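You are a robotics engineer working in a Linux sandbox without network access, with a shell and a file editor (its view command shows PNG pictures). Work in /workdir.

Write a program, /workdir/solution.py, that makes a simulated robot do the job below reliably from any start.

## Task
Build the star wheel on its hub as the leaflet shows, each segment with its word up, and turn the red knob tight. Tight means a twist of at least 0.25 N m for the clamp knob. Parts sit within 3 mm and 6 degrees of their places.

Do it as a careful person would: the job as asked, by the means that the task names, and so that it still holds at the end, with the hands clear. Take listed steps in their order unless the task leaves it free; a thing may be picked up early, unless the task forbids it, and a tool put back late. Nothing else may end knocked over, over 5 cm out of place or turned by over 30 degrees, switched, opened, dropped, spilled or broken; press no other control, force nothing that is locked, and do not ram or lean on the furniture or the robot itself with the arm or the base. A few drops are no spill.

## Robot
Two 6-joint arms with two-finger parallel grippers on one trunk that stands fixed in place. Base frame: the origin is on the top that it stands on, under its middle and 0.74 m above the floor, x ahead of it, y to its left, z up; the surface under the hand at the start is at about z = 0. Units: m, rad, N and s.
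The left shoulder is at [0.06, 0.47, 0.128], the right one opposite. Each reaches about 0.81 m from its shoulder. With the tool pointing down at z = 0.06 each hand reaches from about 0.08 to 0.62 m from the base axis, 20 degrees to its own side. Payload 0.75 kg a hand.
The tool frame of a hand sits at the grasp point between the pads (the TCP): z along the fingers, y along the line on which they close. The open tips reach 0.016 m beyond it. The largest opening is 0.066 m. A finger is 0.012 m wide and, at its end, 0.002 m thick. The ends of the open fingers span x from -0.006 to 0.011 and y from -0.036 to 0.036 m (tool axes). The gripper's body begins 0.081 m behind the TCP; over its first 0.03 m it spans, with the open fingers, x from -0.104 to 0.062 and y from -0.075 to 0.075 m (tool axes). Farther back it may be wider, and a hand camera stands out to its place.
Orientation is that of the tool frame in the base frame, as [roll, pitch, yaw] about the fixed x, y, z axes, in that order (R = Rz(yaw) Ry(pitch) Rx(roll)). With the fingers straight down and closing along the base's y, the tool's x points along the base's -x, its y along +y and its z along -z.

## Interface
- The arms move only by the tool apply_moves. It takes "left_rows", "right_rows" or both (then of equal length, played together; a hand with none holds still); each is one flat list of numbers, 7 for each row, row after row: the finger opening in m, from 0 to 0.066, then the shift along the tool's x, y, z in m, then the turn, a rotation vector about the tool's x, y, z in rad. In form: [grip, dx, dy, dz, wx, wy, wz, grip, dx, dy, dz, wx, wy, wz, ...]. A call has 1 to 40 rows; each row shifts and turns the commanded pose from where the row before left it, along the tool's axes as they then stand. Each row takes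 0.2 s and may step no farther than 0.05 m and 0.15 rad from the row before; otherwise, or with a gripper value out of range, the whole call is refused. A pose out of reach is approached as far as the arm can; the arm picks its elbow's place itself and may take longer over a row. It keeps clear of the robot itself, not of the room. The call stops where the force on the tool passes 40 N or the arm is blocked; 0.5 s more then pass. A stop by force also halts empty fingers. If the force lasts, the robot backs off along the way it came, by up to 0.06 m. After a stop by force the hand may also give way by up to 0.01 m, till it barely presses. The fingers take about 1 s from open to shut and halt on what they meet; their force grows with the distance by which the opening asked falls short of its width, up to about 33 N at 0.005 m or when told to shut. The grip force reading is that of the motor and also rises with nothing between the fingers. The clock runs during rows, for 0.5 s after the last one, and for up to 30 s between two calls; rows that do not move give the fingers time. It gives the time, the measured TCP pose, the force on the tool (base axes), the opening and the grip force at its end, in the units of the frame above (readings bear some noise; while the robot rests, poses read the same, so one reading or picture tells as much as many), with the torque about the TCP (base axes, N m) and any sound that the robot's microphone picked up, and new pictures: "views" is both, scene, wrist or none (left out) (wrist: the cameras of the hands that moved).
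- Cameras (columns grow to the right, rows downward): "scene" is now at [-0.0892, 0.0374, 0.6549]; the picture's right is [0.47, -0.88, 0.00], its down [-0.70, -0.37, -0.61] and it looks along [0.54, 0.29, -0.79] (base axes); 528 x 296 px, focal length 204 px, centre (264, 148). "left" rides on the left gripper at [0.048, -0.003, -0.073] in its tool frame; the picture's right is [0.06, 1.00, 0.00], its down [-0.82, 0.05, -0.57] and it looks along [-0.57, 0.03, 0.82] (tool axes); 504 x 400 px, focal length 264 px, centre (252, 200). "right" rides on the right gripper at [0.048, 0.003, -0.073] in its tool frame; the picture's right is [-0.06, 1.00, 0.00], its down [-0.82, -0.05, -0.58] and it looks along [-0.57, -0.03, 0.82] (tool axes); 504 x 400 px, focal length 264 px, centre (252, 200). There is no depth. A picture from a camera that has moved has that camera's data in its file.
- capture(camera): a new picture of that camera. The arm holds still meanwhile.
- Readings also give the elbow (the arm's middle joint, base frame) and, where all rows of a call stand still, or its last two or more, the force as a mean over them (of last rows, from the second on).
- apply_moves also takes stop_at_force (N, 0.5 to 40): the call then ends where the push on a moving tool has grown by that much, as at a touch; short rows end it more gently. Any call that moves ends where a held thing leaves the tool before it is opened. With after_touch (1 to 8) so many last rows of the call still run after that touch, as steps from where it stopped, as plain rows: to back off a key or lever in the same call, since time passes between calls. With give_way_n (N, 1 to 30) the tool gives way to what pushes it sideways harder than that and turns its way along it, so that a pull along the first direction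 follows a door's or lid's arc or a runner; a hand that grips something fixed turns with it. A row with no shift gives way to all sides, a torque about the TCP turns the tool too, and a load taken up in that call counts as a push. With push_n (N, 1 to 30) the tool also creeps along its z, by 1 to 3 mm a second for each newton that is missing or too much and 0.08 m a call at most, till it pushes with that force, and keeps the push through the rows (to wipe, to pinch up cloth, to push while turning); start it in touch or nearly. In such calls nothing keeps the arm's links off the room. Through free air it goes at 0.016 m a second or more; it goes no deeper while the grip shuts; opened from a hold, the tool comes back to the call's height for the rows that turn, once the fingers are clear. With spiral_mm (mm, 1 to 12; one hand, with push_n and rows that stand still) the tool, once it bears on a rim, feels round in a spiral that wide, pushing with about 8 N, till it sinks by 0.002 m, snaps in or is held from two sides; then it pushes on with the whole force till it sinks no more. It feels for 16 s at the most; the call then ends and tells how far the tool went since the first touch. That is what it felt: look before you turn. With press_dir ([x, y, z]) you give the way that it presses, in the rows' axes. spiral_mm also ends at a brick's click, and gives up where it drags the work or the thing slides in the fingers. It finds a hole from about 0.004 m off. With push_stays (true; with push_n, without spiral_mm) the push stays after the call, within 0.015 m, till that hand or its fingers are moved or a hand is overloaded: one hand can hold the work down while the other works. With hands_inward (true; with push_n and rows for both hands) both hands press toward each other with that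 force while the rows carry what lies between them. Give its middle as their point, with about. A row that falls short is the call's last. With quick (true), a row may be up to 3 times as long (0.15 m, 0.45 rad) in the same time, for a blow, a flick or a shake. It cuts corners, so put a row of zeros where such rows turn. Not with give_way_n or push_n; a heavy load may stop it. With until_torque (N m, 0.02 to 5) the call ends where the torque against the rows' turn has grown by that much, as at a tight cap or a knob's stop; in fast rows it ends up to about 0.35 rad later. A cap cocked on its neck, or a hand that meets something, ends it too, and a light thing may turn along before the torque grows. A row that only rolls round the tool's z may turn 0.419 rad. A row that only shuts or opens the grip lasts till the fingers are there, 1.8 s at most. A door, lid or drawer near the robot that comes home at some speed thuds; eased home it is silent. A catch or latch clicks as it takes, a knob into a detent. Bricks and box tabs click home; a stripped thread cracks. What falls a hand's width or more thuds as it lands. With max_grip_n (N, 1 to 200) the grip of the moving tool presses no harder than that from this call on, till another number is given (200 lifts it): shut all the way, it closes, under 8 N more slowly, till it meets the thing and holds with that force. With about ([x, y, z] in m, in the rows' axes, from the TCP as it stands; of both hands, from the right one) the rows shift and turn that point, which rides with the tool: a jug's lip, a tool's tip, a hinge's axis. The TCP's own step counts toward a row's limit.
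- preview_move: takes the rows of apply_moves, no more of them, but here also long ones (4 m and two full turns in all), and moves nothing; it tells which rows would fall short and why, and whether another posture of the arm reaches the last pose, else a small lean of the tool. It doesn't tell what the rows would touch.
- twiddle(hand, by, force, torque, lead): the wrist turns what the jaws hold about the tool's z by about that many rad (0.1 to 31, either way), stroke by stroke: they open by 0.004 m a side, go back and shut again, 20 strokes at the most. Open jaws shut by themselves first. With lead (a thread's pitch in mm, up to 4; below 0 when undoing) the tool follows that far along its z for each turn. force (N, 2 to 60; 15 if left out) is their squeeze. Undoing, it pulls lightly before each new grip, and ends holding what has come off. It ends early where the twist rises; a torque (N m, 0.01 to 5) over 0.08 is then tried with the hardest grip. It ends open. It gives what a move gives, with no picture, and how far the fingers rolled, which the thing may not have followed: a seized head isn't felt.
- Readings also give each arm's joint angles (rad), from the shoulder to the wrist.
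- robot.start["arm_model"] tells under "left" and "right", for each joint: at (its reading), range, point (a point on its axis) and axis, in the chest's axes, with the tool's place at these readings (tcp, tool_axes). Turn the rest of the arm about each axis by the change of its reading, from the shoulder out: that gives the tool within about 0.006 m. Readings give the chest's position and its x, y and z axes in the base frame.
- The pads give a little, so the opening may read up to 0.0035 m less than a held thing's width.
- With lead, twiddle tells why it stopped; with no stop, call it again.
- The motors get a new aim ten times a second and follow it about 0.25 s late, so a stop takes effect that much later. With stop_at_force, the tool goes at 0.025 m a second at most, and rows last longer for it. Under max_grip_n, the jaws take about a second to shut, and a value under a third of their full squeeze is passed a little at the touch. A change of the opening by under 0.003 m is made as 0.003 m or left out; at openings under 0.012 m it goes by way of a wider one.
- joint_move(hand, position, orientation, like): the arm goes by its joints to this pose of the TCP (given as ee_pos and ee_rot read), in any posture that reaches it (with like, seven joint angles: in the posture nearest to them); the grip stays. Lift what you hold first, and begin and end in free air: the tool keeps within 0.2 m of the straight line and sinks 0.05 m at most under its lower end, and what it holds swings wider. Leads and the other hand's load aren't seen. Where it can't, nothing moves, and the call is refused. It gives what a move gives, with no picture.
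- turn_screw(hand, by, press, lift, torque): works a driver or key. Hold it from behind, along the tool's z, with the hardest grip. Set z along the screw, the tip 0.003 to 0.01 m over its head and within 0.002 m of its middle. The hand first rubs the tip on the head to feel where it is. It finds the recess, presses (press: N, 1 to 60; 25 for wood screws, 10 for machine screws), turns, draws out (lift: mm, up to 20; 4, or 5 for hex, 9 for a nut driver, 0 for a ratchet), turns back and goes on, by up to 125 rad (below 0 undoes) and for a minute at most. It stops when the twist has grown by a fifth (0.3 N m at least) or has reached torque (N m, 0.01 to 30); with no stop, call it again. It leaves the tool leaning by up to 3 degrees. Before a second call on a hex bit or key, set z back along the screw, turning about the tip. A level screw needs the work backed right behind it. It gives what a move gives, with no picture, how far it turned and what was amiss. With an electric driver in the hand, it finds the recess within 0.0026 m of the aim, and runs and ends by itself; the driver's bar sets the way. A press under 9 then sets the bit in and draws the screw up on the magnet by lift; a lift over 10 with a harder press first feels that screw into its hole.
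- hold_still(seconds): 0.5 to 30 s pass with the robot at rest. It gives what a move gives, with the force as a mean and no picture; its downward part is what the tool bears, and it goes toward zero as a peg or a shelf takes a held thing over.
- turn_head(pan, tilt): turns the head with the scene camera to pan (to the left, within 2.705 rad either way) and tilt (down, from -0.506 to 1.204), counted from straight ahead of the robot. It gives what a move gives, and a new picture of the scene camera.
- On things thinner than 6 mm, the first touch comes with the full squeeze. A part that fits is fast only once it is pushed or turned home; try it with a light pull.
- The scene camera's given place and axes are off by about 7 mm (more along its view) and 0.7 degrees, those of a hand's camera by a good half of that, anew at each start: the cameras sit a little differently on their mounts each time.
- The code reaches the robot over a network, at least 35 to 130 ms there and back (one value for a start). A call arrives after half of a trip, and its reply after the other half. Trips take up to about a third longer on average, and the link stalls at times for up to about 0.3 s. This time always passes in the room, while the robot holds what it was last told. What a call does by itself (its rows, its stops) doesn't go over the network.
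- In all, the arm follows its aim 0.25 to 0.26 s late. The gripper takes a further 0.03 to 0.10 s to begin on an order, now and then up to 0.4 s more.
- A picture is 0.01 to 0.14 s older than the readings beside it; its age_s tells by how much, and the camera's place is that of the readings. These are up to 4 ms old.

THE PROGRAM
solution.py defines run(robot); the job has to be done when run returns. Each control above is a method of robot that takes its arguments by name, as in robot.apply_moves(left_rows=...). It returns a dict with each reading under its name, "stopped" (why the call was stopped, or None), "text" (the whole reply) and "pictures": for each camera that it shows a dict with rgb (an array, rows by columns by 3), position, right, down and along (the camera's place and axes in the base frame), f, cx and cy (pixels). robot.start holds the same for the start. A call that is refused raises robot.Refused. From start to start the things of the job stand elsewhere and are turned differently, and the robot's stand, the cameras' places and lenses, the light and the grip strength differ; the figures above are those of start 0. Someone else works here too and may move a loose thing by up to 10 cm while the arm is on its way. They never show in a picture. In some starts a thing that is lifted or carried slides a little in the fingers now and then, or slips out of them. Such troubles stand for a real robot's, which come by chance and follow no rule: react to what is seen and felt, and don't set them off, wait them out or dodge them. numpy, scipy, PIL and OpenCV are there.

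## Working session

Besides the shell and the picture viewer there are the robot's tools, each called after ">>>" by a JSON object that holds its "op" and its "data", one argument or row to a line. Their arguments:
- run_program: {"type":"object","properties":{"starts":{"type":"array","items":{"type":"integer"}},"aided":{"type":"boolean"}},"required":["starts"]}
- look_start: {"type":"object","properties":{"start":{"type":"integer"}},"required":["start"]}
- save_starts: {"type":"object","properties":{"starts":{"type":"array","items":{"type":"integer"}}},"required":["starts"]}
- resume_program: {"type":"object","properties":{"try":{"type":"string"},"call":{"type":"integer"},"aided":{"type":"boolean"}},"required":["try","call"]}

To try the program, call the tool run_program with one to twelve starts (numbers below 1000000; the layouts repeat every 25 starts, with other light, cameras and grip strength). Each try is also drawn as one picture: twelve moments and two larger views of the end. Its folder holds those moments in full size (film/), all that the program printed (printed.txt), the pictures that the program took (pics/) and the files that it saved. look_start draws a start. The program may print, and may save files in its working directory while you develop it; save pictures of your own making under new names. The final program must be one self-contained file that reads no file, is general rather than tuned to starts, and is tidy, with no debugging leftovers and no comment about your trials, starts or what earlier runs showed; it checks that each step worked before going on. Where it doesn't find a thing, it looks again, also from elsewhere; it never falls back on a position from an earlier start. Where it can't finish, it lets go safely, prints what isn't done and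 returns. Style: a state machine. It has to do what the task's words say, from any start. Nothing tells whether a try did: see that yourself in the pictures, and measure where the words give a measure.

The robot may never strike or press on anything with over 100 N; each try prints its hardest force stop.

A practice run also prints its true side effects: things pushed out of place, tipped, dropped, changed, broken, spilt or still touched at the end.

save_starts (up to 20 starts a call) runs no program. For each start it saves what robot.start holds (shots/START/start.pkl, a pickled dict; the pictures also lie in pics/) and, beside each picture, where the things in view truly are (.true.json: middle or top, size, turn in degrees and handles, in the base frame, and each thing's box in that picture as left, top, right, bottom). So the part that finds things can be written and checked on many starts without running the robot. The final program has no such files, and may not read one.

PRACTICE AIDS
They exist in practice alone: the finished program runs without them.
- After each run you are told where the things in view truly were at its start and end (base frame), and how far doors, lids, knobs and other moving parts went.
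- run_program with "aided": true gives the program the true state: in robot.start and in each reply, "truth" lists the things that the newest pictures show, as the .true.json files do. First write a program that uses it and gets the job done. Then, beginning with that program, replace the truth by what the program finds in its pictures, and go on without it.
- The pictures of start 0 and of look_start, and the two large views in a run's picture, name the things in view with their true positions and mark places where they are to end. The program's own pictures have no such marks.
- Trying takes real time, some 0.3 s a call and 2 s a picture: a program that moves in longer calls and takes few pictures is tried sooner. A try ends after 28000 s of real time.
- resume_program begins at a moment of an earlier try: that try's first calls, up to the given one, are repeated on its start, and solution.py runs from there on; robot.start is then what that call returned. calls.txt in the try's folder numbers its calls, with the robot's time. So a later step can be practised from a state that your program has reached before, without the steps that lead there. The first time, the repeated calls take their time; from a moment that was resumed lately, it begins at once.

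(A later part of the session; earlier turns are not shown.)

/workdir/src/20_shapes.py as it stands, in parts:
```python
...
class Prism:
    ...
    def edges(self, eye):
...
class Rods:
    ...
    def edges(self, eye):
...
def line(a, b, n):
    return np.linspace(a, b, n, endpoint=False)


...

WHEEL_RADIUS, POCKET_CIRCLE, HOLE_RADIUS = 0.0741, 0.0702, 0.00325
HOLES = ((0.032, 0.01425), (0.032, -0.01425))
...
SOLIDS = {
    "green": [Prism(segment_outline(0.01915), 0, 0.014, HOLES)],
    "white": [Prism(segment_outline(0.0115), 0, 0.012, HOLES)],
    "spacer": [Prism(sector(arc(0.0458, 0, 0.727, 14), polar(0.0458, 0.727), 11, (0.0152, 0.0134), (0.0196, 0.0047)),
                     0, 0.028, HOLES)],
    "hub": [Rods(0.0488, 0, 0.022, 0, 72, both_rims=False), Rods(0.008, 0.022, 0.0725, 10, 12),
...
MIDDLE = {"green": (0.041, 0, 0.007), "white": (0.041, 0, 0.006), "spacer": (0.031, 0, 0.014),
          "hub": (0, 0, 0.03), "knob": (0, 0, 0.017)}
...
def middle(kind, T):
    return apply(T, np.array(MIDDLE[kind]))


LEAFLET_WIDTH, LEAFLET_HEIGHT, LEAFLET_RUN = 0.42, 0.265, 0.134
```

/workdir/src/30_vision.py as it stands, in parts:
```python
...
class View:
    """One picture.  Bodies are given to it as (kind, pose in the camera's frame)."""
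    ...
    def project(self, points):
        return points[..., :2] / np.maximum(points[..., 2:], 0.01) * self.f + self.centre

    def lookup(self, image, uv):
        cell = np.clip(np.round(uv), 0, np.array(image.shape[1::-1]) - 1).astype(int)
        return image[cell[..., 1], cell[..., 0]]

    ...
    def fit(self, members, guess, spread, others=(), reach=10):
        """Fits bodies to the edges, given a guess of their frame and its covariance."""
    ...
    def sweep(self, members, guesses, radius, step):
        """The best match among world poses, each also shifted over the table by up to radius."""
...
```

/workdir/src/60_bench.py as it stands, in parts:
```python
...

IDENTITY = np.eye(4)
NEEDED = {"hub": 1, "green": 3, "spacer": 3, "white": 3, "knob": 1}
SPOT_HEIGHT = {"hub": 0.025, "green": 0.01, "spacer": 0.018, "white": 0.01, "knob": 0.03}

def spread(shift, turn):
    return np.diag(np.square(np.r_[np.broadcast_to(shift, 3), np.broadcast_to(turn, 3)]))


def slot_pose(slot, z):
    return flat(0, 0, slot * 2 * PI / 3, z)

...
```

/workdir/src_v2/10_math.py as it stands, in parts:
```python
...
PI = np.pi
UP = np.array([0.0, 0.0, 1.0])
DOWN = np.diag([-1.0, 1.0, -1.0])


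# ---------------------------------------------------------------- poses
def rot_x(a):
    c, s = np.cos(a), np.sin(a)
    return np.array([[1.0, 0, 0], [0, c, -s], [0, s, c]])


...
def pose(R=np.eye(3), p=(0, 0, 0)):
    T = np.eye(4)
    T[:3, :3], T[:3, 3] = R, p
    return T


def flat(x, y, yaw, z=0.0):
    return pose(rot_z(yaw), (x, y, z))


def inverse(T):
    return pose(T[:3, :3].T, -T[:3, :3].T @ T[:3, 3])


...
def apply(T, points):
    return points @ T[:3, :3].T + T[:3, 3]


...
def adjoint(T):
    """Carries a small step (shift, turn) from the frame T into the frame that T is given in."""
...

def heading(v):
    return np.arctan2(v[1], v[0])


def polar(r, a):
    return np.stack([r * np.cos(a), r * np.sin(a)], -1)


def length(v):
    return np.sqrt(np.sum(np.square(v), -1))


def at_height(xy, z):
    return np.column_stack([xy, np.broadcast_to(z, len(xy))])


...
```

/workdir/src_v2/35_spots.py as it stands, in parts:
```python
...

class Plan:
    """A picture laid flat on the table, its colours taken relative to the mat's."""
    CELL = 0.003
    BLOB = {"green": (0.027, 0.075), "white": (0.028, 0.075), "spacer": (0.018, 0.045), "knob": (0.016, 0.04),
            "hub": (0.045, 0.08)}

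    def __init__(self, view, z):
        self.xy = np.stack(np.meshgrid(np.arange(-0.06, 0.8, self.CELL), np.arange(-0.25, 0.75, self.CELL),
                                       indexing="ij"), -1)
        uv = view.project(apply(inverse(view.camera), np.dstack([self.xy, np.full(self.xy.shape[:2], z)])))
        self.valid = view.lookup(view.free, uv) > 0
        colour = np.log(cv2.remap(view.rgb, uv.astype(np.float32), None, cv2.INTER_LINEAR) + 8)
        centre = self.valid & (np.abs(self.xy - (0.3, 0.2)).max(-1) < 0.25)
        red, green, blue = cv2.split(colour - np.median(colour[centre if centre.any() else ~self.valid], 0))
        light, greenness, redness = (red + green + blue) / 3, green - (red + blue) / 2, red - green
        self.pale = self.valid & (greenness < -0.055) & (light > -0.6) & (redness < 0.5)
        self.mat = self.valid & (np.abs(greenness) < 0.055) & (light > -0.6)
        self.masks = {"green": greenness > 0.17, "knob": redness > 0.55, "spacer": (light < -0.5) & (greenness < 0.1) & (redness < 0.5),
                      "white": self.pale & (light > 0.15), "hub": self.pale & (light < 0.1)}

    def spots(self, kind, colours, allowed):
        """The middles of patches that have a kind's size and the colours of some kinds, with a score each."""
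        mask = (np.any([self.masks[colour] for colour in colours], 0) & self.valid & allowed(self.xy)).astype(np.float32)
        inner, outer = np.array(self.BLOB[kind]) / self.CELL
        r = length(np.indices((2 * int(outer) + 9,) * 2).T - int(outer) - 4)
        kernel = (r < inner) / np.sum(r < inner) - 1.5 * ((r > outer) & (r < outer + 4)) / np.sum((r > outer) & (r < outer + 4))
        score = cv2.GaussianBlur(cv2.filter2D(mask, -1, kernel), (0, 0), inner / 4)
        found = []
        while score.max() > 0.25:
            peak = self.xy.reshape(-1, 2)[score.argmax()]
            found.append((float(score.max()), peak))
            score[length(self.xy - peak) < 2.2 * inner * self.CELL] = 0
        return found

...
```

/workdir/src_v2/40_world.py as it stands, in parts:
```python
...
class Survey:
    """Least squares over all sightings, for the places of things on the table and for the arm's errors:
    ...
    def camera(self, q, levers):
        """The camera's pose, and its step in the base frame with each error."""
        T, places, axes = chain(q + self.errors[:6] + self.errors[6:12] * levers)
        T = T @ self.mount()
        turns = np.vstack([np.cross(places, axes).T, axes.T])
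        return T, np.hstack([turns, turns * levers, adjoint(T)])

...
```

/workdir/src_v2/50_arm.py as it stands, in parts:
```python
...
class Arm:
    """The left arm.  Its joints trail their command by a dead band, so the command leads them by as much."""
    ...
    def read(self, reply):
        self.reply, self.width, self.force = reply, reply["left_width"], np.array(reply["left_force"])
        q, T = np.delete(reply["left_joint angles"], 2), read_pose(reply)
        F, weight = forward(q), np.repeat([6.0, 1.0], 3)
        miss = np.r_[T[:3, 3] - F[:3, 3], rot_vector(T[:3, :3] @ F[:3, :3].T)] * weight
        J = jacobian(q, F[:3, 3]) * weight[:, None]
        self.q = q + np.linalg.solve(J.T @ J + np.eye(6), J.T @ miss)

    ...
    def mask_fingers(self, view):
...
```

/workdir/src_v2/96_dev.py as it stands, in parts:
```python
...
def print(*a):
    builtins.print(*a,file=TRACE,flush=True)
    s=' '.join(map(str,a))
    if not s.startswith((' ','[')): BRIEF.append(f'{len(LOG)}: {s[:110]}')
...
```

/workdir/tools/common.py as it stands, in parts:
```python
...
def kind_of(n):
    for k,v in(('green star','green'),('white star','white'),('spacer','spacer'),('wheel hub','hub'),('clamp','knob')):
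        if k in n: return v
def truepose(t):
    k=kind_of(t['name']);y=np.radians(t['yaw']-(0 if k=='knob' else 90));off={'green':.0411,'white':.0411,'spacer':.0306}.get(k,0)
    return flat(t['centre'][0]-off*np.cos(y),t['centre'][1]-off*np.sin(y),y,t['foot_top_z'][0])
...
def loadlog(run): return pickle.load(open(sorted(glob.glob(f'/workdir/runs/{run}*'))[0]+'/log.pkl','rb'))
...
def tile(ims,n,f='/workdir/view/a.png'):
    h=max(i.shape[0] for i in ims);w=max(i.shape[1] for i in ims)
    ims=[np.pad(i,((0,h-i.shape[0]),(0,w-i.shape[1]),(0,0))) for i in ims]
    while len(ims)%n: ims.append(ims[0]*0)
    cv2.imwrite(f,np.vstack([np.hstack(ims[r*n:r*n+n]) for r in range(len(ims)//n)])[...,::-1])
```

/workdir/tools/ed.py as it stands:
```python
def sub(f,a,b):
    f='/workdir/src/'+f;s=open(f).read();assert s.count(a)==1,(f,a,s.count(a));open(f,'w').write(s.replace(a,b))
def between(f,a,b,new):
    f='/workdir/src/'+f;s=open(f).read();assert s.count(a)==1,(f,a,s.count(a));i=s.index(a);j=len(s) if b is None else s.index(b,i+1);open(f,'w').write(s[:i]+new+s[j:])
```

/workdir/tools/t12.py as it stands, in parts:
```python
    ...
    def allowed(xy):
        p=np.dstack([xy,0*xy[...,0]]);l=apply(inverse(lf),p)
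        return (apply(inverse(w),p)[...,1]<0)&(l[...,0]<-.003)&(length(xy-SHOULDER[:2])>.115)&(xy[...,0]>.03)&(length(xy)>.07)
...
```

>>> {"op": "run_program", "data": {
  "starts": [1,8,10,11,12,13,14,15],
  "aided": true
}}

```text
start 1: the program ran to its end; ended at 851 s after 624 calls; force stops 0; side effects: none; picture: runs/021_start1/film.png
truly, at the start (base frame, m): star wheel hub middle [0.473, 0.271, 0.046], turned 118.0 degrees; green star segment middle [0.202, 0.491, 0.007], turned -106.0 degrees; spacer block middle [0.167, 0.222, 0.014], turned -118.0 degrees; white star segment middle [0.203, 0.099, 0.006], turned -170.0 degrees; green star segment middle [0.3, 0.293, 0.007], turned -95.0 degrees; spacer block middle [0.419, 0.386, 0.014], turned -31.0 degrees; white star segment middle [0.362, 0.001, 0.006], turned -77.0 degrees; green star segment middle [0.405, 0.49, 0.007], turned -20.0 degrees; spacer block middle [0.176, 0.329, 0.014], turned -166.0 degrees; white star segment middle [0.491, -0.017, 0.006], turned 82.0 degrees; clamp knob middle [0.391, 0.147, 0.018], turned 101.0 degrees; solenoid coil middle [0.396, -0.268, 0.015], turned -90.0 degrees; valve island leaflet middle [0.666, -0.452, 0.133], turned -90.0 degrees; blue valve middle [0.292, -0.268, 0.013], turned -90.0 degrees; fittings block middle [0.432, -0.698, 0.01], turned -90.0 degrees; solenoid coil middle [0.396, -0.208, 0.015], turned -90.0 degrees
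truly, at the end (base frame, m): star wheel hub middle [0.471, 0.27, 0.046], turned 125.0 degrees; green star segment middle [0.505, 0.294, 0.029], turned 125.0 degrees; spacer block middle [0.444, 0.282, 0.05], turned -115.0 degrees; white star segment middle [0.434, 0.287, 0.07], turned -115.0 degrees; green star segment middle [0.434, 0.287, 0.029], turned -115.0 degrees; spacer block middle [0.474, 0.24, 0.05], turned 5.0 degrees; white star segment middle [0.475, 0.229, 0.07], turned 5.0 degrees; green star segment middle [0.475, 0.229, 0.029], turned 5.0 degrees; white star segment middle [0.505, 0.293, 0.07], turned 125.0 degrees; clamp knob middle [0.471, 0.27, 0.094], turned 135.0 degrees; solenoid coil middle [0.396, -0.268, 0.015], turned -90.0 degrees; valve island leaflet middle [0.666, -0.452, 0.133], turned -90.0 degrees; blue valve middle [0.292, -0.268, 0.013], turned -90.0 degrees; fittings block middle [0.432, -0.698, 0.01], turned -90.0 degrees; solenoid coil middle [0.396, -0.208, 0.015], turned -90.0 degrees; red valve middle [0.292, -0.208, 0.013], turned -90.0 degrees
82: The green segment is no longer where it was.
98: GRASP: lifting was stopped
625: The star wheel is built and its knob is tight.

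start 8: the program ran to its end; ended at 764 s after 584 calls; force stops 0; side effects: none; picture: runs/021_start8/film.png
truly, at the start (base frame, m): star wheel hub middle [0.377, 0.222, 0.046], turned -90.0 degrees; green star segment middle [0.241, 0.486, 0.007], turned -60.0 degrees; spacer block middle [0.263, 0.301, 0.014], turned -102.0 degrees; white star segment middle [0.192, 0.049, 0.006], turned 124.0 degrees; green star segment middle [0.173, 0.332, 0.007], turned -97.0 degrees; spacer block middle [0.243, 0.187, 0.014], turned -125.0 degrees; white star segment middle [0.33, 0.0, 0.006], turned -91.0 degrees; green star segment middle [0.405, 0.466, 0.007], turned 5.0 degrees; spacer block middle [0.427, 0.329, 0.014], turned 55.0 degrees; white star segment middle [0.463, -0.029, 0.006], turned -103.0 degrees; clamp knob middle [0.484, 0.204, 0.018], turned -71.0 degrees; solenoid coil middle [0.396, -0.268, 0.015], turned -90.0 degrees; valve island leaflet middle [0.666, -0.452, 0.133], turned -90.0 degrees; blue valve middle [0.292, -0.268, 0.013], turned -90.0 degrees; fittings block middle [0.432, -0.698, 0.01], turned -90.0 degrees; pressure gauge middle [0.46, -0.733, 0.039], turned -90.0 degrees
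truly, at the end (base frame, m): star wheel hub middle [0.377, 0.223, 0.046], turned -89.0 degrees; green star segment middle [0.336, 0.223, 0.029], turned -89.0 degrees; spacer block middle [0.346, 0.223, 0.05], turned -89.0 degrees; white star segment middle [0.397, 0.259, 0.07], turned 150.0 degrees; green star segment middle [0.397, 0.259, 0.029], turned 151.0 degrees; white star segment middle [0.336, 0.223, 0.07], turned -90.0 degrees; green star segment middle [0.398, 0.187, 0.029], turned 31.0 degrees; white star segment middle [0.398, 0.188, 0.07], turned 30.0 degrees; clamp knob middle [0.377, 0.223, 0.094], turned -75.0 degrees; solenoid coil middle [0.396, -0.268, 0.015], turned -90.0 degrees; valve island leaflet middle [0.666, -0.452, 0.133], turned -90.0 degrees; blue valve middle [0.292, -0.268, 0.013], turned -90.0 degrees; fittings block middle [0.432, -0.698, 0.01], turned -90.0 degrees; pressure gauge middle [0.46, -0.733, 0.039], turned -90.0 degrees; solenoid coil middle [0.396, -0.208, 0.015], turned -90.0 degrees; red valve middle [0.292, -0.208, 0.013], turned -90.0 degrees
585: The star wheel is built and its knob is tight.

start 10: the program ran to its end; ended at 812 s after 617 calls; force stops 0; side effects: none; picture: runs/021_start10/film.png
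truly, at the start (base frame, m): star wheel hub middle [0.337, 0.251, 0.046], turned -72.0 degrees; green star segment middle [0.22, 0.467, 0.007], turned -112.0 degrees; spacer block middle [0.145, 0.239, 0.014], turned -153.0 degrees; white star segment middle [0.155, 0.059, 0.006], turned -3.0 degrees; green star segment middle [0.418, 0.383, 0.007], turned 174.0 degrees; spacer block middle [0.172, 0.336, 0.014], turned 132.0 degrees; white star segment middle [0.308, 0.022, 0.006], turned -71.0 degrees; green star segment middle [0.499, 0.512, 0.007], turned 16.0 degrees; spacer block middle [0.489, 0.291, 0.014], turned -112.0 degrees; white star segment middle [0.454, -0.01, 0.006], turned -70.0 degrees; clamp knob middle [0.462, 0.195, 0.018], turned -78.0 degrees; solenoid coil middle [0.396, -0.268, 0.015], turned -90.0 degrees; valve island leaflet middle [0.666, -0.452, 0.133], turned -90.0 degrees; blue valve middle [0.292, -0.268, 0.013], turned -90.0 degrees; fittings block middle [0.432, -0.698, 0.01], turned -90.0 degrees; pressure gauge middle [0.46, -0.733, 0.039], turned -90.0 degrees
truly, at the end (base frame, m): star wheel hub middle [0.337, 0.251, 0.046], turned -73.0 degrees; green star segment middle [0.366, 0.223, 0.029], turned 47.0 degrees; white star segment middle [0.298, 0.239, 0.07], turned -73.0 degrees; green star segment middle [0.346, 0.291, 0.029], turned 166.0 degrees; white star segment middle [0.346, 0.291, 0.07], turned 167.0 degrees; green star segment middle [0.298, 0.24, 0.029], turned -73.0 degrees; white star segment middle [0.366, 0.223, 0.07], turned 46.0 degrees; clamp knob middle [0.337, 0.251, 0.094], turned -120.0 degrees; solenoid coil middle [0.396, -0.268, 0.015], turned -90.0 degrees; valve island leaflet middle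 [0.666, -0.452, 0.133], turned -90.0 degrees; blue valve middle [0.292, -0.268, 0.013], turned -90.0 degrees; fittings block middle [0.432, -0.698, 0.01], turned -90.0 degrees; pressure gauge middle [0.46, -0.733, 0.039], turned -90.0 degrees; solenoid coil middle [0.396, -0.208, 0.015], turned -90.0 degrees; red valve middle [0.292, -0.208, 0.013], turned -90.0 degrees; solenoid coil middle [0.396, -0.148, 0.015], turned -90.0 degrees
618: The star wheel is built and its knob is tight.

start 11: the program ran to its end; ended at 784 s after 598 calls; force stops 0; side effects: none; picture: runs/021_start11/film.png
truly, at the start (base frame, m): star wheel hub middle [0.354, 0.191, 0.046], turned -14.0 degrees; green star segment middle [0.223, 0.47, 0.007], turned 82.0 degrees; spacer block middle [0.174, 0.268, 0.014], turned -145.0 degrees; white star segment middle [0.24, -0.02, 0.006], turned -171.0 degrees; green star segment middle [0.371, 0.395, 0.007], turned -87.0 degrees; spacer block middle [0.169, 0.109, 0.014], turned -101.0 degrees; white star segment middle [0.368, 0.0, 0.006], turned -83.0 degrees; green star segment middle [0.475, 0.44, 0.007], turned -91.0 degrees; spacer block middle [0.479, 0.327, 0.014], turned 169.0 degrees; white star segment middle [0.466, -0.024, 0.006], turned -92.0 degrees; clamp knob middle [0.478, 0.234, 0.018], turned 71.0 degrees; solenoid coil middle [0.396, -0.268, 0.015], turned -90.0 degrees; valve island leaflet middle [0.666, -0.452, 0.133], turned -90.0 degrees; blue valve middle [0.292, -0.268, 0.013], turned -90.0 degrees; fittings block middle [0.432, -0.698, 0.01], turned -90.0 degrees; solenoid coil middle [0.396, -0.208, 0.015], turned -90.0 degrees
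truly, at the end (base frame, m): star wheel hub middle [0.354, 0.192, 0.046], turned -8.0 degrees; green star segment middle [0.392, 0.207, 0.029], turned 112.0 degrees; white star segment middle [0.322, 0.217, 0.07], turned -128.0 degrees; green star segment middle [0.348, 0.151, 0.029], turned -8.0 degrees; white star segment middle [0.348, 0.151, 0.07], turned -8.0 degrees; green star segment middle [0.322, 0.217, 0.029], turned -128.0 degrees; white star segment middle [0.392, 0.207, 0.07], turned 113.0 degrees; clamp knob middle [0.354, 0.192, 0.094], turned 66.0 degrees; solenoid coil middle [0.396, -0.268, 0.015], turned -90.0 degrees; valve island leaflet middle [0.666, -0.452, 0.133], turned -90.0 degrees; blue valve middle [0.292, -0.268, 0.013], turned -90.0 degrees; fittings block middle [0.432, -0.698, 0.01], turned -90.0 degrees; solenoid coil middle [0.396, -0.208, 0.015], turned -90.0 degrees; red valve middle [0.292, -0.208, 0.013], turned -90.0 degrees; solenoid coil middle [0.396, -0.148, 0.015], turned -90.0 degrees; green valve middle [0.292, -0.148, 0.013], turned -90.0 degrees
248: INSERT: a move ended early: stopped in row 6 (left hand): the held thing left the tool; the commanded pose is 
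599: The star wheel is built and its knob is tight.

start 12: the program ran to its end; ended at 706 s after 563 calls; force stops 0; side effects: none; picture: runs/021_start12/film.png
truly, at the start (base frame, m): star wheel hub middle [0.402, 0.174, 0.046], turned 21.0 degrees; green star segment middle [0.216, 0.472, 0.007], turned -70.0 degrees; spacer block middle [0.22, 0.241, 0.014], turned 64.0 degrees; white star segment middle [0.238, -0.006, 0.006], turned -66.0 degrees; green star segment middle [0.365, 0.478, 0.007], turned -118.0 degrees; spacer block middle [0.272, 0.136, 0.014], turned -59.0 degrees; white star segment middle [0.369, -0.033, 0.006], turned -98.0 degrees; green star segment middle [0.499, 0.463, 0.007], turned -84.0 degrees; spacer block middle [0.3, 0.338, 0.014], turned -174.0 degrees; white star segment middle [0.517, 0.002, 0.006], turned 92.0 degrees; clamp knob middle [0.442, 0.327, 0.018], turned -72.0 degrees; solenoid coil middle [0.396, -0.268, 0.015], turned -90.0 degrees; valve island leaflet middle [0.666, -0.452, 0.133], turned -90.0 degrees; blue valve middle [0.292, -0.268, 0.013], turned -90.0 degrees; fittings block middle [0.432, -0.698, 0.01], turned -90.0 degrees; pressure gauge middle [0.46, -0.733, 0.039], turned -90.0 degrees
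truly, at the end (base frame, m): star wheel hub middle [0.401, 0.175, 0.046], turned 21.0 degrees; green star segment middle [0.416, 0.137, 0.029], turned 21.0 degrees; white star segment middle [0.36, 0.181, 0.07], turned -99.0 degrees; white star segment middle [0.416, 0.137, 0.07], turned 22.0 degrees; green star segment middle [0.36, 0.181, 0.029], turned -99.0 degrees; white star segment middle [0.426, 0.207, 0.07], turned 142.0 degrees; clamp knob middle [0.401, 0.175, 0.103], turned -68.0 degrees; solenoid coil middle [0.396, -0.268, 0.015], turned -90.0 degrees; valve island leaflet middle [0.666, -0.452, 0.133], turned -90.0 degrees; blue valve middle [0.292, -0.268, 0.013], turned -90.0 degrees; fittings block middle [0.432, -0.698, 0.01], turned -90.0 degrees; pressure gauge middle [0.46, -0.733, 0.039], turned -90.0 degrees; solenoid coil middle [0.396, -0.208, 0.015], turned -90.0 degrees; red valve middle [0.292, -0.208, 0.013], turned -90.0 degrees; solenoid coil middle [0.396, -0.148, 0.015], turned -90.0 degrees; green valve middle [0.292, -0.148, 0.013], turned -90.0 degrees
473: The knob isn't on the hub.
564: Not done: 1 x knob not on the hub.
564: Not done: the knob isn't tight.

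start 13: the program ran to its end; ended at 761 s after 569 calls; force stops 0; side effects: none; picture: runs/021_start13/film.png
truly, at the start (base frame, m): star wheel hub middle [0.319, 0.331, 0.046], turned 31.0 degrees; green star segment middle [0.317, 0.532, 0.007], turned -173.0 degrees; spacer block middle [0.416, 0.082, 0.014], turned 160.0 degrees; white star segment middle [0.237, 0.119, 0.006], turned -105.0 degrees; green star segment middle [0.151, 0.28, 0.007], turned -111.0 degrees; spacer block middle [0.199, 0.433, 0.014], turned 125.0 degrees; white star segment middle [0.274, -0.025, 0.006], turned 9.0 degrees; green star segment middle [0.471, 0.559, 0.007], turned -21.0 degrees; spacer block middle [0.511, 0.231, 0.014], turned 70.0 degrees; white star segment middle [0.508, 0.108, 0.006], turned -83.0 degrees; clamp knob middle [0.484, 0.384, 0.018], turned 39.0 degrees; fittings block middle [0.432, -0.648, 0.01], turned -90.0 degrees; pressure gauge middle [0.46, -0.683, 0.039], turned -90.0 degrees; valve island leaflet middle [0.666, -0.402, 0.133], turned -90.0 degrees; solenoid coil middle [0.396, -0.218, 0.015], turned -90.0 degrees; blue valve middle [0.292, -0.218, 0.013], turned -90.0 degrees
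truly, at the end (base frame, m): star wheel hub middle [0.372, 0.275, 0.046], turned 33.0 degrees; green star segment middle [0.39, 0.312, 0.029], turned 153.0 degrees; spacer block middle [0.342, 0.273, 0.05], turned -87.0 degrees; white star segment middle [0.331, 0.273, 0.07], turned -87.0 degrees; green star segment middle [0.331, 0.273, 0.029], turned -87.0 degrees; white star segment middle [0.394, 0.24, 0.07], turned 33.0 degrees; green star segment middle [0.394, 0.24, 0.029], turned 32.0 degrees; white star segment middle [0.39, 0.311, 0.07], turned 153.0 degrees; clamp knob middle [0.372, 0.275, 0.094], turned -15.0 degrees; fittings block middle [0.432, -0.648, 0.01], turned -90.0 degrees; pressure gauge middle [0.46, -0.683, 0.039], turned -90.0 degrees; valve island leaflet middle [0.666, -0.402, 0.133], turned -90.0 degrees; solenoid coil middle [0.396, -0.218, 0.015], turned -90.0 degrees; blue valve middle [0.292, -0.218, 0.013], turned -90.0 degrees; solenoid coil middle [0.396, -0.158, 0.015], turned -90.0 degrees; red valve middle [0.292, -0.158, 0.013], turned -90.0 degrees
570: The star wheel is built and its knob is tight.

start 14: the program ran to its end; ended at 814 s after 586 calls; force stops 0; side effects: none; picture: runs/021_start14/film.png
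truly, at the start (base frame, m): star wheel hub middle [0.39, 0.244, 0.046], turned -98.0 degrees; green star segment middle [0.21, 0.228, 0.007], turned -135.0 degrees; spacer block middle [0.21, 0.408, 0.014], turned -175.0 degrees; white star segment middle [0.253, 0.048, 0.006], turned -136.0 degrees; green star segment middle [0.379, 0.397, 0.007], turned -174.0 degrees; spacer block middle [0.265, 0.529, 0.014], turned 93.0 degrees; white star segment middle [0.397, -0.043, 0.006], turned -99.0 degrees; green star segment middle [0.528, 0.516, 0.007], turned 22.0 degrees; spacer block middle [0.531, 0.293, 0.014], turned 97.0 degrees; white star segment middle [0.505, -0.067, 0.006], turned -90.0 degrees; clamp knob middle [0.506, 0.171, 0.018], turned 97.0 degrees; solenoid coil middle [0.396, -0.268, 0.015], turned -90.0 degrees; valve island leaflet middle [0.666, -0.452, 0.133], turned -90.0 degrees; blue valve middle [0.292, -0.268, 0.013], turned -90.0 degrees; fittings block middle [0.432, -0.698, 0.01], turned -90.0 degrees; pressure gauge middle [0.46, -0.733, 0.039], turned -90.0 degrees
truly, at the end (base frame, m): star wheel hub middle [0.388, 0.244, 0.046], turned -93.0 degrees; green star segment middle [0.347, 0.247, 0.029], turned -93.0 degrees; spacer block middle [0.358, 0.246, 0.05], turned -93.0 degrees; white star segment middle [0.347, 0.247, 0.07], turned -93.0 degrees; green star segment middle [0.41, 0.279, 0.029], turned 146.0 degrees; white star segment middle [0.406, 0.208, 0.07], turned 27.0 degrees; green star segment middle [0.406, 0.208, 0.029], turned 27.0 degrees; white star segment middle [0.41, 0.279, 0.07], turned 147.0 degrees; clamp knob middle [0.388, 0.244, 0.094], turned 97.0 degrees; solenoid coil middle [0.396,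 -0.268, 0.015], turned -90.0 degrees; valve island leaflet middle [0.666, -0.452, 0.133], turned -90.0 degrees; blue valve middle [0.292, -0.268, 0.013], turned -90.0 degrees; fittings block middle [0.432, -0.698, 0.01], turned -90.0 degrees; pressure gauge middle [0.46, -0.733, 0.039], turned -90.0 degrees; solenoid coil middle [0.396, -0.208, 0.015], turned -90.0 degrees; red valve middle [0.292, -0.208, 0.013], turned -90.0 degrees
47: INSERT: a move ended early: stopped in row 5 (left hand): the held thing left the tool; the commanded pose is 
587: The star wheel is built and its knob is tight.

start 15: the program ran to its end; ended at 805 s after 612 calls; force stops 0; side effects: none; picture: runs/021_start15/film.png
truly, at the start (base frame, m): star wheel hub middle [0.393, 0.185, 0.046], turned -111.0 degrees; green star segment middle [0.285, 0.493, 0.007], turned -9.0 degrees; spacer block middle [0.169, 0.208, 0.014], turned -37.0 degrees; white star segment middle [0.136, 0.076, 0.006], turned 164.0 degrees; green star segment middle [0.379, 0.356, 0.007], turned 151.0 degrees; spacer block middle [0.277, 0.241, 0.014], turned -170.0 degrees; white star segment middle [0.341, 0.023, 0.006], turned -98.0 degrees; green star segment middle [0.508, 0.474, 0.007], turned -89.0 degrees; spacer block middle [0.51, 0.263, 0.014], turned -37.0 degrees; white star segment middle [0.472, 0.009, 0.006], turned -110.0 degrees; clamp knob middle [0.515, 0.157, 0.018], turned -121.0 degrees; green valve middle [0.292, -0.148, 0.013], turned -90.0 degrees; solenoid coil middle [0.396, -0.148, 0.015], turned -90.0 degrees; red valve middle [0.292, -0.208, 0.013], turned -90.0 degrees; solenoid coil middle [0.396, -0.208, 0.015], turned -90.0 degrees; blue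 valve middle [0.292, -0.268, 0.013], turned -90.0 degrees
truly, at the end (base frame, m): star wheel hub middle [0.392, 0.187, 0.046], turned -109.0 degrees; green star segment middle [0.4, 0.146, 0.029], turned 11.0 degrees; white star segment middle [0.353, 0.2, 0.07], turned -109.0 degrees; green star segment middle [0.423, 0.214, 0.029], turned 131.0 degrees; white star segment middle [0.4, 0.147, 0.07], turned 12.0 degrees; green star segment middle [0.353, 0.2, 0.029], turned -109.0 degrees; spacer block middle [0.363, 0.196, 0.05], turned -110.0 degrees; white star segment middle [0.423, 0.214, 0.07], turned 131.0 degrees; clamp knob middle [0.392, 0.187, 0.094], turned -157.0 degrees; blue valve middle [0.292, -0.268, 0.013], turned -90.0 degrees; solenoid coil middle [0.396, -0.268, 0.015], turned -90.0 degrees; red valve middle [0.292, -0.208, 0.013], turned -90.0 degrees; fittings block middle [0.432, -0.698, 0.01], turned -90.0 degrees; solenoid coil middle [0.396, -0.208, 0.015], turned -90.0 degrees; valve island leaflet middle [0.666, -0.452, 0.133], turned -90.0 degrees; green valve middle [0.292, -0.148, 0.013], turned -90.0 degrees
613: The star wheel is built and its knob is tight.
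```

```bash
cd /workdir; grep -n "" runs/021_start12/trace.txt | tail -42 | head -22| cut -c1-150; cat > /tmp/a.py <<'EOF'
exec(open('/workdir/tools/common.py').read())
for run in ('018_start9','019_start4','021_start1','021_start11','021_start14'):
    L=loadlog(run)
    for i,(n,kw,r) in enumerate(L):
        if 'left the tool' in (r.get('stopped') or ''):
            j=max(k for k in range(i) if L[k][0]=='apply_moves' and L[k][1]['left_rows'][0]==0 and L[k-1][2].get('left_width',0)>0.04 and L[k][2]['left_width']<L[k-1][2]['left_width']-0.005)
            print(run,i,'grasp at',L[j][2]['left_ee_pos'],L[j][2]['clock'],'w',L[j][2]['left_width'],'slip',r['left_ee_pos'],r['clock'],r['text'].split('\n')[-2][:100])
L=loadlog('021_start12')
ims=[L[i][2]['pictures']['left']['rgb'] for i in range(455,473) if L[i][0]=='capture' and 'left' in L[i][2]['pictures']]
tile(ims[-4:],2)
EOF
python3 /tmp/a.py
```

```text
77:    enter 0.0722 [-1.1  1.   0.2]
78:    then 0.0718
79:[402] t=470 cpu=2.8 INSERT 
80:    seen (np.float64(0.06395336033517322), 0)
81:[431] t=472 cpu=1.3 VERIFY 
82:[433] t=479 cpu=0.4 REACH 
83:[440] t=483 cpu=0.1 GRASP knob cost 0.00 fetch False w 0.04 slide [  0.   0.  -0.  -2. -22.  -5.]
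84:    enter 0.0837 [ 0.9 -1.5  4.1]
85:    then 0.0836
86:[444] t=511 cpu=5.0 INSERT 
87:    seen None
88:    seen None
89:    seen None
90:The knob isn't on the hub.
91:[467] t=539 cpu=22.7 VERIFY 
92:[473] t=545 cpu=0.1 SEARCH H k
93:    observe failed 0 477 knob False
94:    observe failed 1 479 knob False
95:[476] t=553 cpu=0.4 INSPECT H
96:[480] t=565 cpu=0.4 SEARCH H k
97:    observe failed 2 490 knob False
98:    observe failed 3 492 knob False
018_start9 309 grasp at [0.2849, 0.0246, 0.0187] 361.8 w 0.0513 slip [0.2846, 0.0259, 0.0656] 363.6 head pan, tilt: [0.497, 0.922]
019_start4 188 grasp at [0.3363, 0.2626, 0.034] 251.0 w 0.0264 slip [0.3319, 0.261, 0.1096] 256.9 head pan, tilt: [0.501, 0.92]
021_start1 97 grasp at [0.3119, 0.3468, 0.0175] 123.8 w 0.0349 slip [0.3107, 0.3487, 0.0636] 125.4 head pan, tilt: [0.497, 0.922]
021_start11 247 grasp at [0.1655, 0.258, 0.0323] 265.6 w 0.0268 slip [0.2325, 0.2331, 0.1977] 272.0 heard: thud
021_start14 46 grasp at [0.3791, 0.4105, 0.018] 68.7 w 0.0348 slip [0.3886, 0.4013, 0.1696] 72.9 head pan, tilt: [0.501, 0.918]
```

View /workdir/view/a.png

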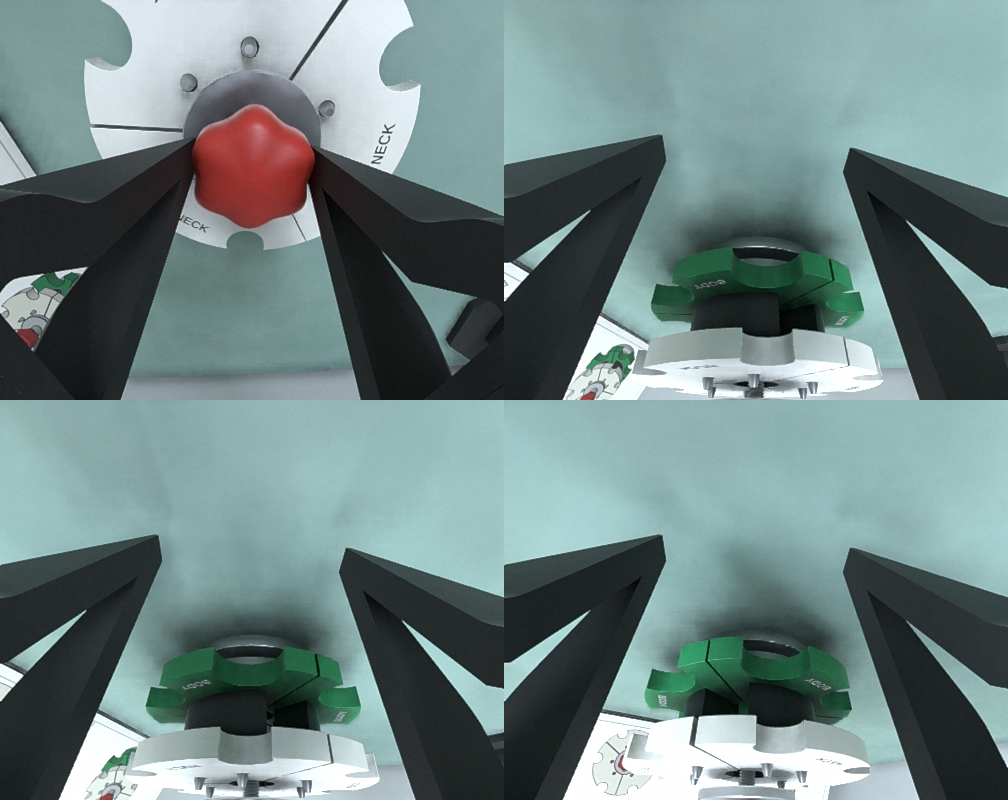

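```bash
cd /workdir && cat > /tmp/w.py <<'EOF'
exec(open('/workdir/tools/common.py').read())
ims=[]
for run in ('021_start8','021_start12','020_start6','019_start4'):
    L=loadlog(run);got={'green':0,'white':0}
    for i,(n,kw,r) in enumerate(L[:60]):
        if n=='capture' and 'left' in r['pictures'] and r.get('truth'):
            v=View(r['pictures']['left'])
            for t in r['truth']:
                k=kind_of(t['name'])
                if k in got and got[k]<1 and t['centre'][2]<0.01 and length(np.array(t['centre'])-v.camera[:3,3])<0.26:
                    s,T=v.sweep([(k,IDENTITY)],[truepose(t)@flat(0,0,a) for a in np.linspace(-.12,.12,9)],0.03,0.002)
                    f=v.fit([(k,IDENTITY)],inverse(v.camera)@T,spread(0.006,0.06))
                    if f.share>0.85:
                        g=np.stack(np.meshgrid(np.arange(-0.04,0.04,0.0002),np.arange(0.08,0.02,-0.0002)),-1)
                        p=np.dstack([g[...,1],-g[...,0],np.full(g.shape[:2],SOLIDS[k][0].z1)])
                        im=cv2.remap(v.rgb,v.project(apply(f.T,p)).astype(np.float32),None,cv2.INTER_CUBIC).clip(0,255).astype(np.uint8)
                        im[::50,::4]=(255,0,0);im[::4,::50]=(255,0,0);ims.append(im);got[k]+=1
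tile(ims,4)
EOF
python3 /tmp/w.py
```

```text
(no output)
```

View /workdir/view/a.png

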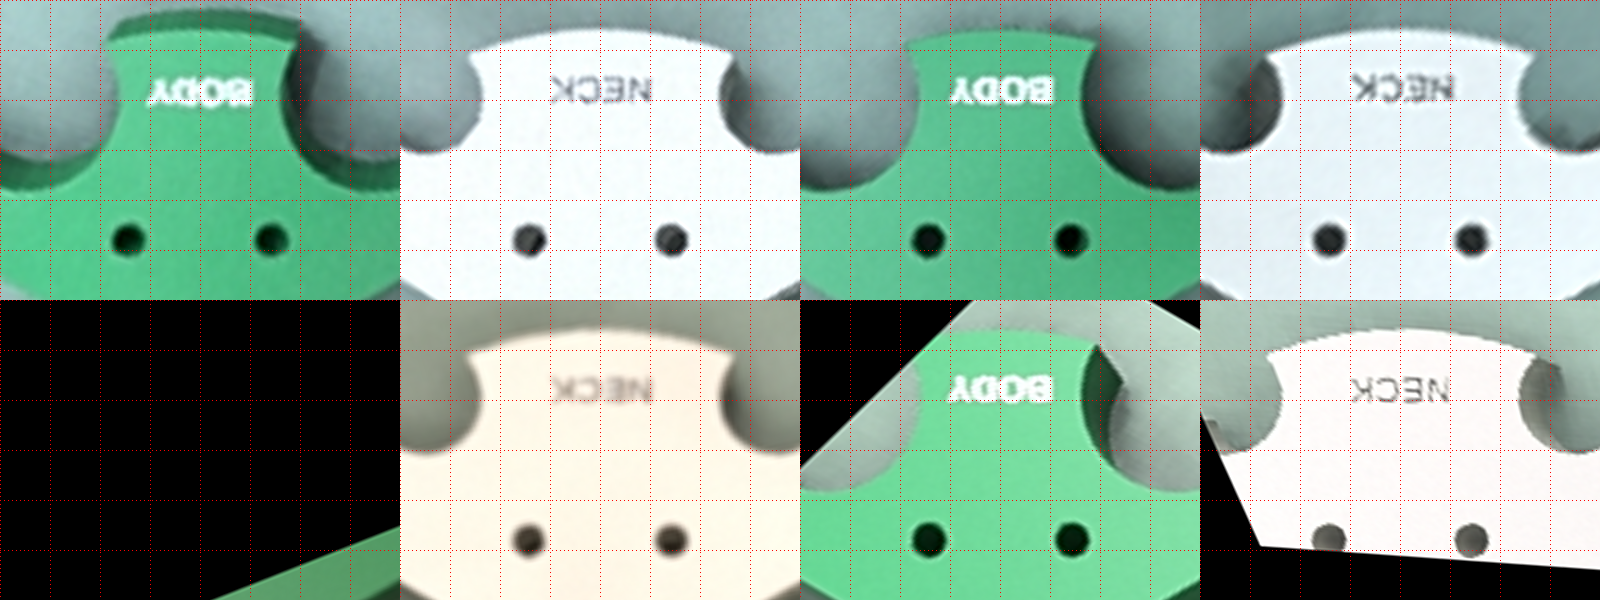

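```bash
cd /workdir && cat > src/37_askew.py <<'EOF'

# ---------------------------------------------------------------- parts that lie askew

def convex_pieces(kind):
    """The corners of convex pieces that together make up a thing."""
    found = []
    for solid in SOLIDS[kind]:
        if isinstance(solid, Rods):
            rings = [centre + polar(solid.radius, line(0, 2 * PI, 12)) for centre in solid.centres]
        else:
            sides = (-PI / 3, 0, PI / 3) if kind in SEGMENTS else (None,)
            rings = [solid.outline if a is None else solid.outline[np.abs(heading(solid.outline.T) - a) < 0.58] for a in sides]
            rings = [cv2.approxPolyDP(cv2.convexHull(ring.astype(np.float32)), 0.0008, True)[:, 0] for ring in rings]
        found += [np.vstack([at_height(ring, solid.z0), at_height(ring, solid.z1)]) for ring in rings]
    return found


def shows_word(view, kind, T):
    """Whether the face of a segment that is turned to the camera bears the word; None if it can't be seen well.
    T is its pose in the camera's frame."""
    eye = inverse(T)[:3, 3] - (WORD_RADIUS, 0, 0.007)
    rows = WORD_RADIUS + np.array([-0.008, -0.007, -0.0015, 0, 0.0015, 0.007, 0.008])
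    points = np.array([[(x, y, SOLIDS[kind][0].z1 * (eye[2] > 0)) for y in np.linspace(-0.009, 0.009, 25)] for x in rows])
    uv = view.project(apply(T, points))
    if length(eye) > 0.26 or abs(eye[2]) < 0.5 * length(eye) or not view.lookup(view.free, uv).all():
        return None
    red = np.log(cv2.remap(view.rgb[..., 0], uv.astype(np.float32), None, cv2.INTER_LINEAR) + 8).mean(1)
    ink = (red[2:5].mean() - np.array([red[:2].mean(), red[5:].mean()])) * (1 if kind == "green" else -0.25 ** -1)
    return True if ink.min() > 0.16 else False if ink.mean() < 0.08 and np.abs(ink).max() < 0.2 else None


class Finder:
    """Finds a part in any pose, in pictures from several sides: by the silhouettes that take in most of its
    colour, and then by the edges."""
    SHRINK, REACH = 3, 0.09

    def __init__(self, kind, views, bodies):
        self.kind, self.views, self.bodies = kind, views, bodies
        self.pieces = [piece - MIDDLE[kind] for piece in convex_pieces(kind)]
        self.weights = [self.weigh(view) for view in views]
        self.random = np.random.default_rng(0)

    def silhouette(self, pieces, shape):
        mask = np.zeros(shape, np.uint8)
        for corners in pieces:
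            cv2.fillConvexPoly(mask, cv2.convexHull(corners), 1, shift=3)
        return mask

    def cells(self, view, points):
        """Where world points lie in a shrunk picture, in eighths of a pixel."""
        return np.round(((view.project(apply(inverse(view.camera), points)) + 0.5) / self.SHRINK - 0.5) * 8).astype(np.int32)

    def weigh(self, view):
        """How much each pixel speaks for the part being there."""
        shape = np.array(view.free.shape) // self.SHRINK
        rgb, free = (cv2.resize(image[:shape[0] * self.SHRINK, :shape[1] * self.SHRINK], tuple(shape[::-1]), interpolation=cv2.INTER_AREA)
                     for image in (view.rgb, view.free.astype(np.float32)))
        colour = colour_masks(rgb, Plan(view, 0.0).mat_colour)["pale" if self.kind in ("white", "hub") else self.kind]
        known, alike = (self.silhouette([self.cells(view, apply(T, piece)) for kind, T in self.bodies if kind in kinds
                                         for piece in convex_pieces(kind) if apply(inverse(view.camera) @ T, piece)[:, 2].min() > 0.03], shape)
                        for kinds in (SOLIDS, (self.kind, "hub") if self.kind == "white" else (self.kind,)))
        weights = np.where(colour, np.where(cv2.dilate(alike, np.ones((3, 3))), 0.1, 1.0), np.where(known, -0.6, -1.0))
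        if self.kind == "knob":
            weights[~colour & ~colour_masks(rgb, Plan(view, 0.0).mat_colour)["mat"]] = 0.2
        return (weights * (free > 0.9)).astype(np.float32)

    def scores(self, R, p):
        total = np.zeros(len(R))
        for view, weights in zip(self.views, self.weights):
            pieces = [self.cells(view, piece @ R.transpose(0, 2, 1) + p[:, None]) for piece in self.pieces]
            total += [np.vdot(self.silhouette(corners, weights.shape), weights) for corners in zip(*pieces)]
        return total

    def centres(self, xy):
        """The points near a spot at which all pictures show most of the colour."""
        steps = np.arange(-self.REACH, self.REACH, 0.008)
        points = np.array(list(itertools.product(xy[0] + steps, xy[1] + steps, np.arange(0.008, 0.125, 0.008))))
        votes = [view.lookup(cv2.GaussianBlur(weights, (0, 0), 3), self.cells(view, points) / 8)
                 for view, weights in zip(self.views, self.weights)]
        votes = np.mean(votes, 0) + np.min(votes, 0)
        return points[np.argsort(-votes)[:60]] if votes.max() > 0 else None

    def above_table(self, R, p):
        lowest = (np.vstack(self.pieces) @ R.transpose(0, 2, 1))[..., 2].min(1) + p[:, 2]
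        return p - np.minimum(lowest, 0)[:, None] * UP

    def rough_poses(self, centres):
        """Many random poses, the better ones bettered by ever smaller random steps."""
        R = Rotation.from_quat(self.random.normal(size=(3000, 4))).as_matrix()
        p = self.above_table(R, self.random.choice(centres, len(R)))
        scores = self.scores(R, p)
        for count, size in zip(np.geomspace(100, 10, 12).astype(int), np.geomspace(0.3, 0.03, 12)):
            best = np.argsort(-scores)[:count]
            steps = self.random.normal(size=(count, 14, 6)) * size * (np.arange(14) > 0)[:, None]
            R = (Rotation.from_rotvec(steps[..., 3:].reshape(-1, 3)).as_matrix() @ np.repeat(R[best], 14, 0))
            p = self.above_table(R, (p[best, None] + 0.02 * steps[..., :3]).reshape(-1, 3))
            scores = self.scores(R, p)
            best = np.arange(count) * 14 + scores.reshape(count, 14).argmax(1)
            R, p, scores = R[best], p[best], scores[best]
        return [pose(turn, place) @ pose(p=-np.array(MIDDLE[self.kind])) for turn, place in zip(R, p)]

    def sharpen(self, T):
        """Fits a pose to the edges in each picture in turn.  Returns the share of them that is met, and the pose."""
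        for shift, turn, reach in ((0.004, 0.12, 10), (0.002, 0.05, 7), (0.001, 0.02, 4)):
            doubt, fits = loose_spread(self.kind, shift, turn), []
            for view in self.views:
                to_camera = inverse(view.camera)
                others = [(kind, to_camera @ B) for kind, B in self.bodies]
                fits.append(view.fit([(self.kind, IDENTITY)], to_camera @ T, doubt, others, reach))
                T = view.camera @ fits[-1].T
                doubt = np.linalg.inv(np.linalg.inv(doubt) + fits[-1].information) + loose_spread(self.kind, 0.0007, 0.01)
        return sum(fit.hits for fit in fits) / (sum(fit.count for fit in fits) + 10), T

    def locate(self, xy):
        centres = self.centres(xy)
        if centres is None:
            return None
        share, T = max((self.sharpen(T) for T in self.rough_poses(centres)), key=lambda found: found[0])
        print("    located", self.kind, round(share, 2), middle(self.kind, T), T[2, :3])
        return T if share > 0.62 else None
EOF
cat > /tmp/e.py <<'EOF'
exec(open('/workdir/tools/ed.py').read())
sub('10_math.py','DOWN = np.diag([-1.0, 1.0, -1.0])\n','DOWN = np.diag([-1.0, 1.0, -1.0])\nIDENTITY = np.eye(4)\n')
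sub('60_bench.py','IDENTITY = np.eye(4)\n','')
sub('60_bench.py','''def spread(shift, turn):
    return np.diag(np.square(np.r_[np.broadcast_to(shift, 3), np.broadcast_to(turn, 3)]))


''','')
sub('10_math.py','''def heading(v):''','''def spread(shift, turn):
    """The covariance of a small step."""
    return np.diag(np.square(np.r_[np.broadcast_to(shift, 3), np.broadcast_to(turn, 3)]))


def heading(v):''')
sub('20_shapes.py','WHEEL_RADIUS, POCKET_CIRCLE, HOLE_RADIUS = 0.0741, 0.0702, 0.00325','SEGMENTS = ("green", "white")\nWHEEL_RADIUS, POCKET_CIRCLE, WORD_RADIUS, HOLE_RADIUS = 0.0741, 0.0702, 0.062, 0.00325')
sub('20_shapes.py','''    return apply(T, np.array(MIDDLE[kind]))

''','''    return apply(T, np.array(MIDDLE[kind]))


def flipped(kind, T):
    """The other pose in which a segment or spacer fills the same space."""
    return T @ pose(rot_x(PI), (0, 0, SOLIDS[kind][0].z1))


def loose_spread(kind, shift, turn):
    """The covariance of a pose that may be shifted, and turned about the thing's middle."""
    about = adjoint(pose(p=MIDDLE[kind]))
    return about @ spread(shift, turn) @ about.T

''')
sub('35_spots.py','''class Plan:
    """A picture laid flat on the table, its colours taken relative to the mat's."""''','''def colour_masks(rgb, mat_colour):
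    """Where a picture has the colour of each kind of thing, judged against the mat's."""
    red, green, blue = cv2.split(np.log((rgb + 8) / (mat_colour + 8)))
    light, greenness, redness = (red + green + blue) / 3, green - (red + blue) / 2, red - green
    pale = (greenness < -0.055) & (light > -0.6) & (redness < 0.5)
    return {"mat": (np.abs(greenness) < 0.055) & (light > -0.6), "green": greenness > 0.17, "knob": redness > 0.55,
            "spacer": (light < -0.5) & (greenness < 0.1) & (redness < 0.5),
            "pale": pale, "white": pale & (light > 0.15), "hub": pale & (light < 0.1)}


class Plan:
    """A picture laid flat on the table, sorted by colour."""''')
between('35_spots.py','        colour = np.log(cv2.remap(','    def spots(','''        rgb = cv2.remap(view.rgb, uv.astype(np.float32), None, cv2.INTER_LINEAR)
        centre = self.valid & (np.abs(self.xy - (0.3, 0.2)).max(-1) < 0.25)
        self.mat_colour = np.median(rgb[centre if centre.any() else ~self.valid], 0)
        self.masks = {name: mask & self.valid for name, mask in colour_masks(rgb, self.mat_colour).items()}
        self.mat = self.masks["mat"]

''')
sub('35_spots.py','0) & self.valid & allowed(self.xy))','0) & allowed(self.xy))')
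EOF
python3 /tmp/e.py && cat > /tmp/w.py <<'EOF'
exec(open('/workdir/tools/common.py').read())
out={'green':[],'white':[]}
def ink(view,kind,T,R):
    rows = R + np.array([-0.008, -0.007, -0.0015, 0, 0.0015, 0.007, 0.008])
    points = np.array([[(x, y, SOLIDS[kind][0].z1) for y in np.linspace(-0.009, 0.009, 25)] for x in rows])
    uv = view.project(apply(T, points))
    red = np.log(cv2.remap(view.rgb[..., 0], uv.astype(np.float32), None, cv2.INTER_LINEAR) + 8).mean(1)
    return (red[2:5].mean() - np.array([red[:2].mean(), red[5:].mean()]))
for run in sorted(glob.glob('/workdir/runs/02[01]_*'))+['/019_start4','/019_start24']:
    L=loadlog(run.split('/')[-1]);o={'green':[],'white':[]}
    for i,(n,kw,r) in enumerate(L[:45]):
        if n=='capture' and 'left' in r['pictures'] and r.get('truth'):
            v=View(r['pictures']['left']);S=Survey()
            class A: width=0.066;survey=S
            Arm.mask_fingers(A,v)
            for t in r['truth']:
                k=kind_of(t['name'])
                if k in o and t['centre'][2]<0.01 and length(np.array(t['centre'])-v.camera[:3,3])<0.26:
                    s,T=v.sweep([(k,IDENTITY)],[truepose(t)@flat(0,0,a) for a in np.linspace(-.12,.12,5)],0.03,0.003)
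                    f=v.fit([(k,IDENTITY)],inverse(v.camera)@T,spread(0.006,0.06))
                    if f.share>0.85 and f.hits>90 and v.lookup(v.free,v.project(apply(f.T,np.array([(x,y,0.013) for x in (0.04,0.07) for y in (-.01,.01)])))).all():
                        o[k].append(np.r_[ink(v,k,f.T,0.062),ink(v,k,f.T,0.048)])
    print(run[-10:],*[f'{k} n={len(a)} weakest {np.abs(np.array(a)[:,:2]).min():.3f} blank mean {np.abs(np.array(a)[:,2:].mean(1)).max():.3f} side {np.abs(np.array(a)[:,2:]).max():.3f} |' for k,a in o.items() if a])
EOF
python3 /tmp/w.py
```

```text
020_start1 green n=6 weakest 0.612 blank mean 0.006 side 0.049 | white n=1 weakest 0.334 blank mean 0.002 side 0.012 |
020_start2 green n=4 weakest 0.729 blank mean 0.007 side 0.035 | white n=3 weakest 0.153 blank mean 0.003 side 0.017 |
020_start3 green n=6 weakest 0.760 blank mean 0.029 side 0.040 | white n=2 weakest 0.187 blank mean 0.007 side 0.031 |
020_start5 green n=5 weakest 0.658 blank mean 0.008 side 0.031 | white n=2 weakest 0.136 blank mean 0.000 side 0.001 |
020_start6 green n=4 weakest 0.776 blank mean 0.021 side 0.073 | white n=2 weakest 0.149 blank mean 0.008 side 0.013 |
020_start7 green n=5 weakest 0.660 blank mean 0.092 side 0.231 | white n=3 weakest 0.289 blank mean 0.002 side 0.004 |
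021_start1 green n=6 weakest 0.612 blank mean 0.007 side 0.043 | white n=1 weakest 0.412 blank mean 0.000 side 0.012 |
21_start10 green n=3 weakest 0.643 blank mean 0.022 side 0.035 | white n=4 weakest 0.234 blank mean 0.002 side 0.013 |
21_start11 green n=4 weakest 0.723 blank mean 0.113 side 0.215 | white n=2 weakest 0.112 blank mean 0.002 side 0.003 |
21_start12 green n=5 weakest 0.768 blank mean 0.046 side 0.126 | white n=2 weakest 0.218 blank mean 0.003 side 0.007 |
21_start13 green n=3 weakest 0.811 blank mean 0.014 side 0.061 | white n=2 weakest 0.060 blank mean 0.004 side 0.008 |
21_start14 green n=4 weakest 0.517 blank mean 0.017 side 0.059 | white n=4 weakest 0.077 blank mean 0.001 side 0.001 |
21_start15 green n=5 weakest 0.798 blank mean 0.031 side 0.083 | white n=3 weakest 0.035 blank mean 0.000 side 0.000 |
021_start8 green n=5 weakest 0.462 blank mean 0.013 side 0.082 | white n=4 weakest 0.198 blank mean 0.001 side 0.004 |
019_start4 green n=2 weakest 0.576 blank mean 0.006 side 0.015 | white n=1 weakest 0.118 blank mean 0.001 side 0.001 |
19_start24 green n=5 weakest 0.432 blank mean 0.013 side 0.024 | white n=2 weakest 0.050 blank mean 0.000 side 0.001 |
```

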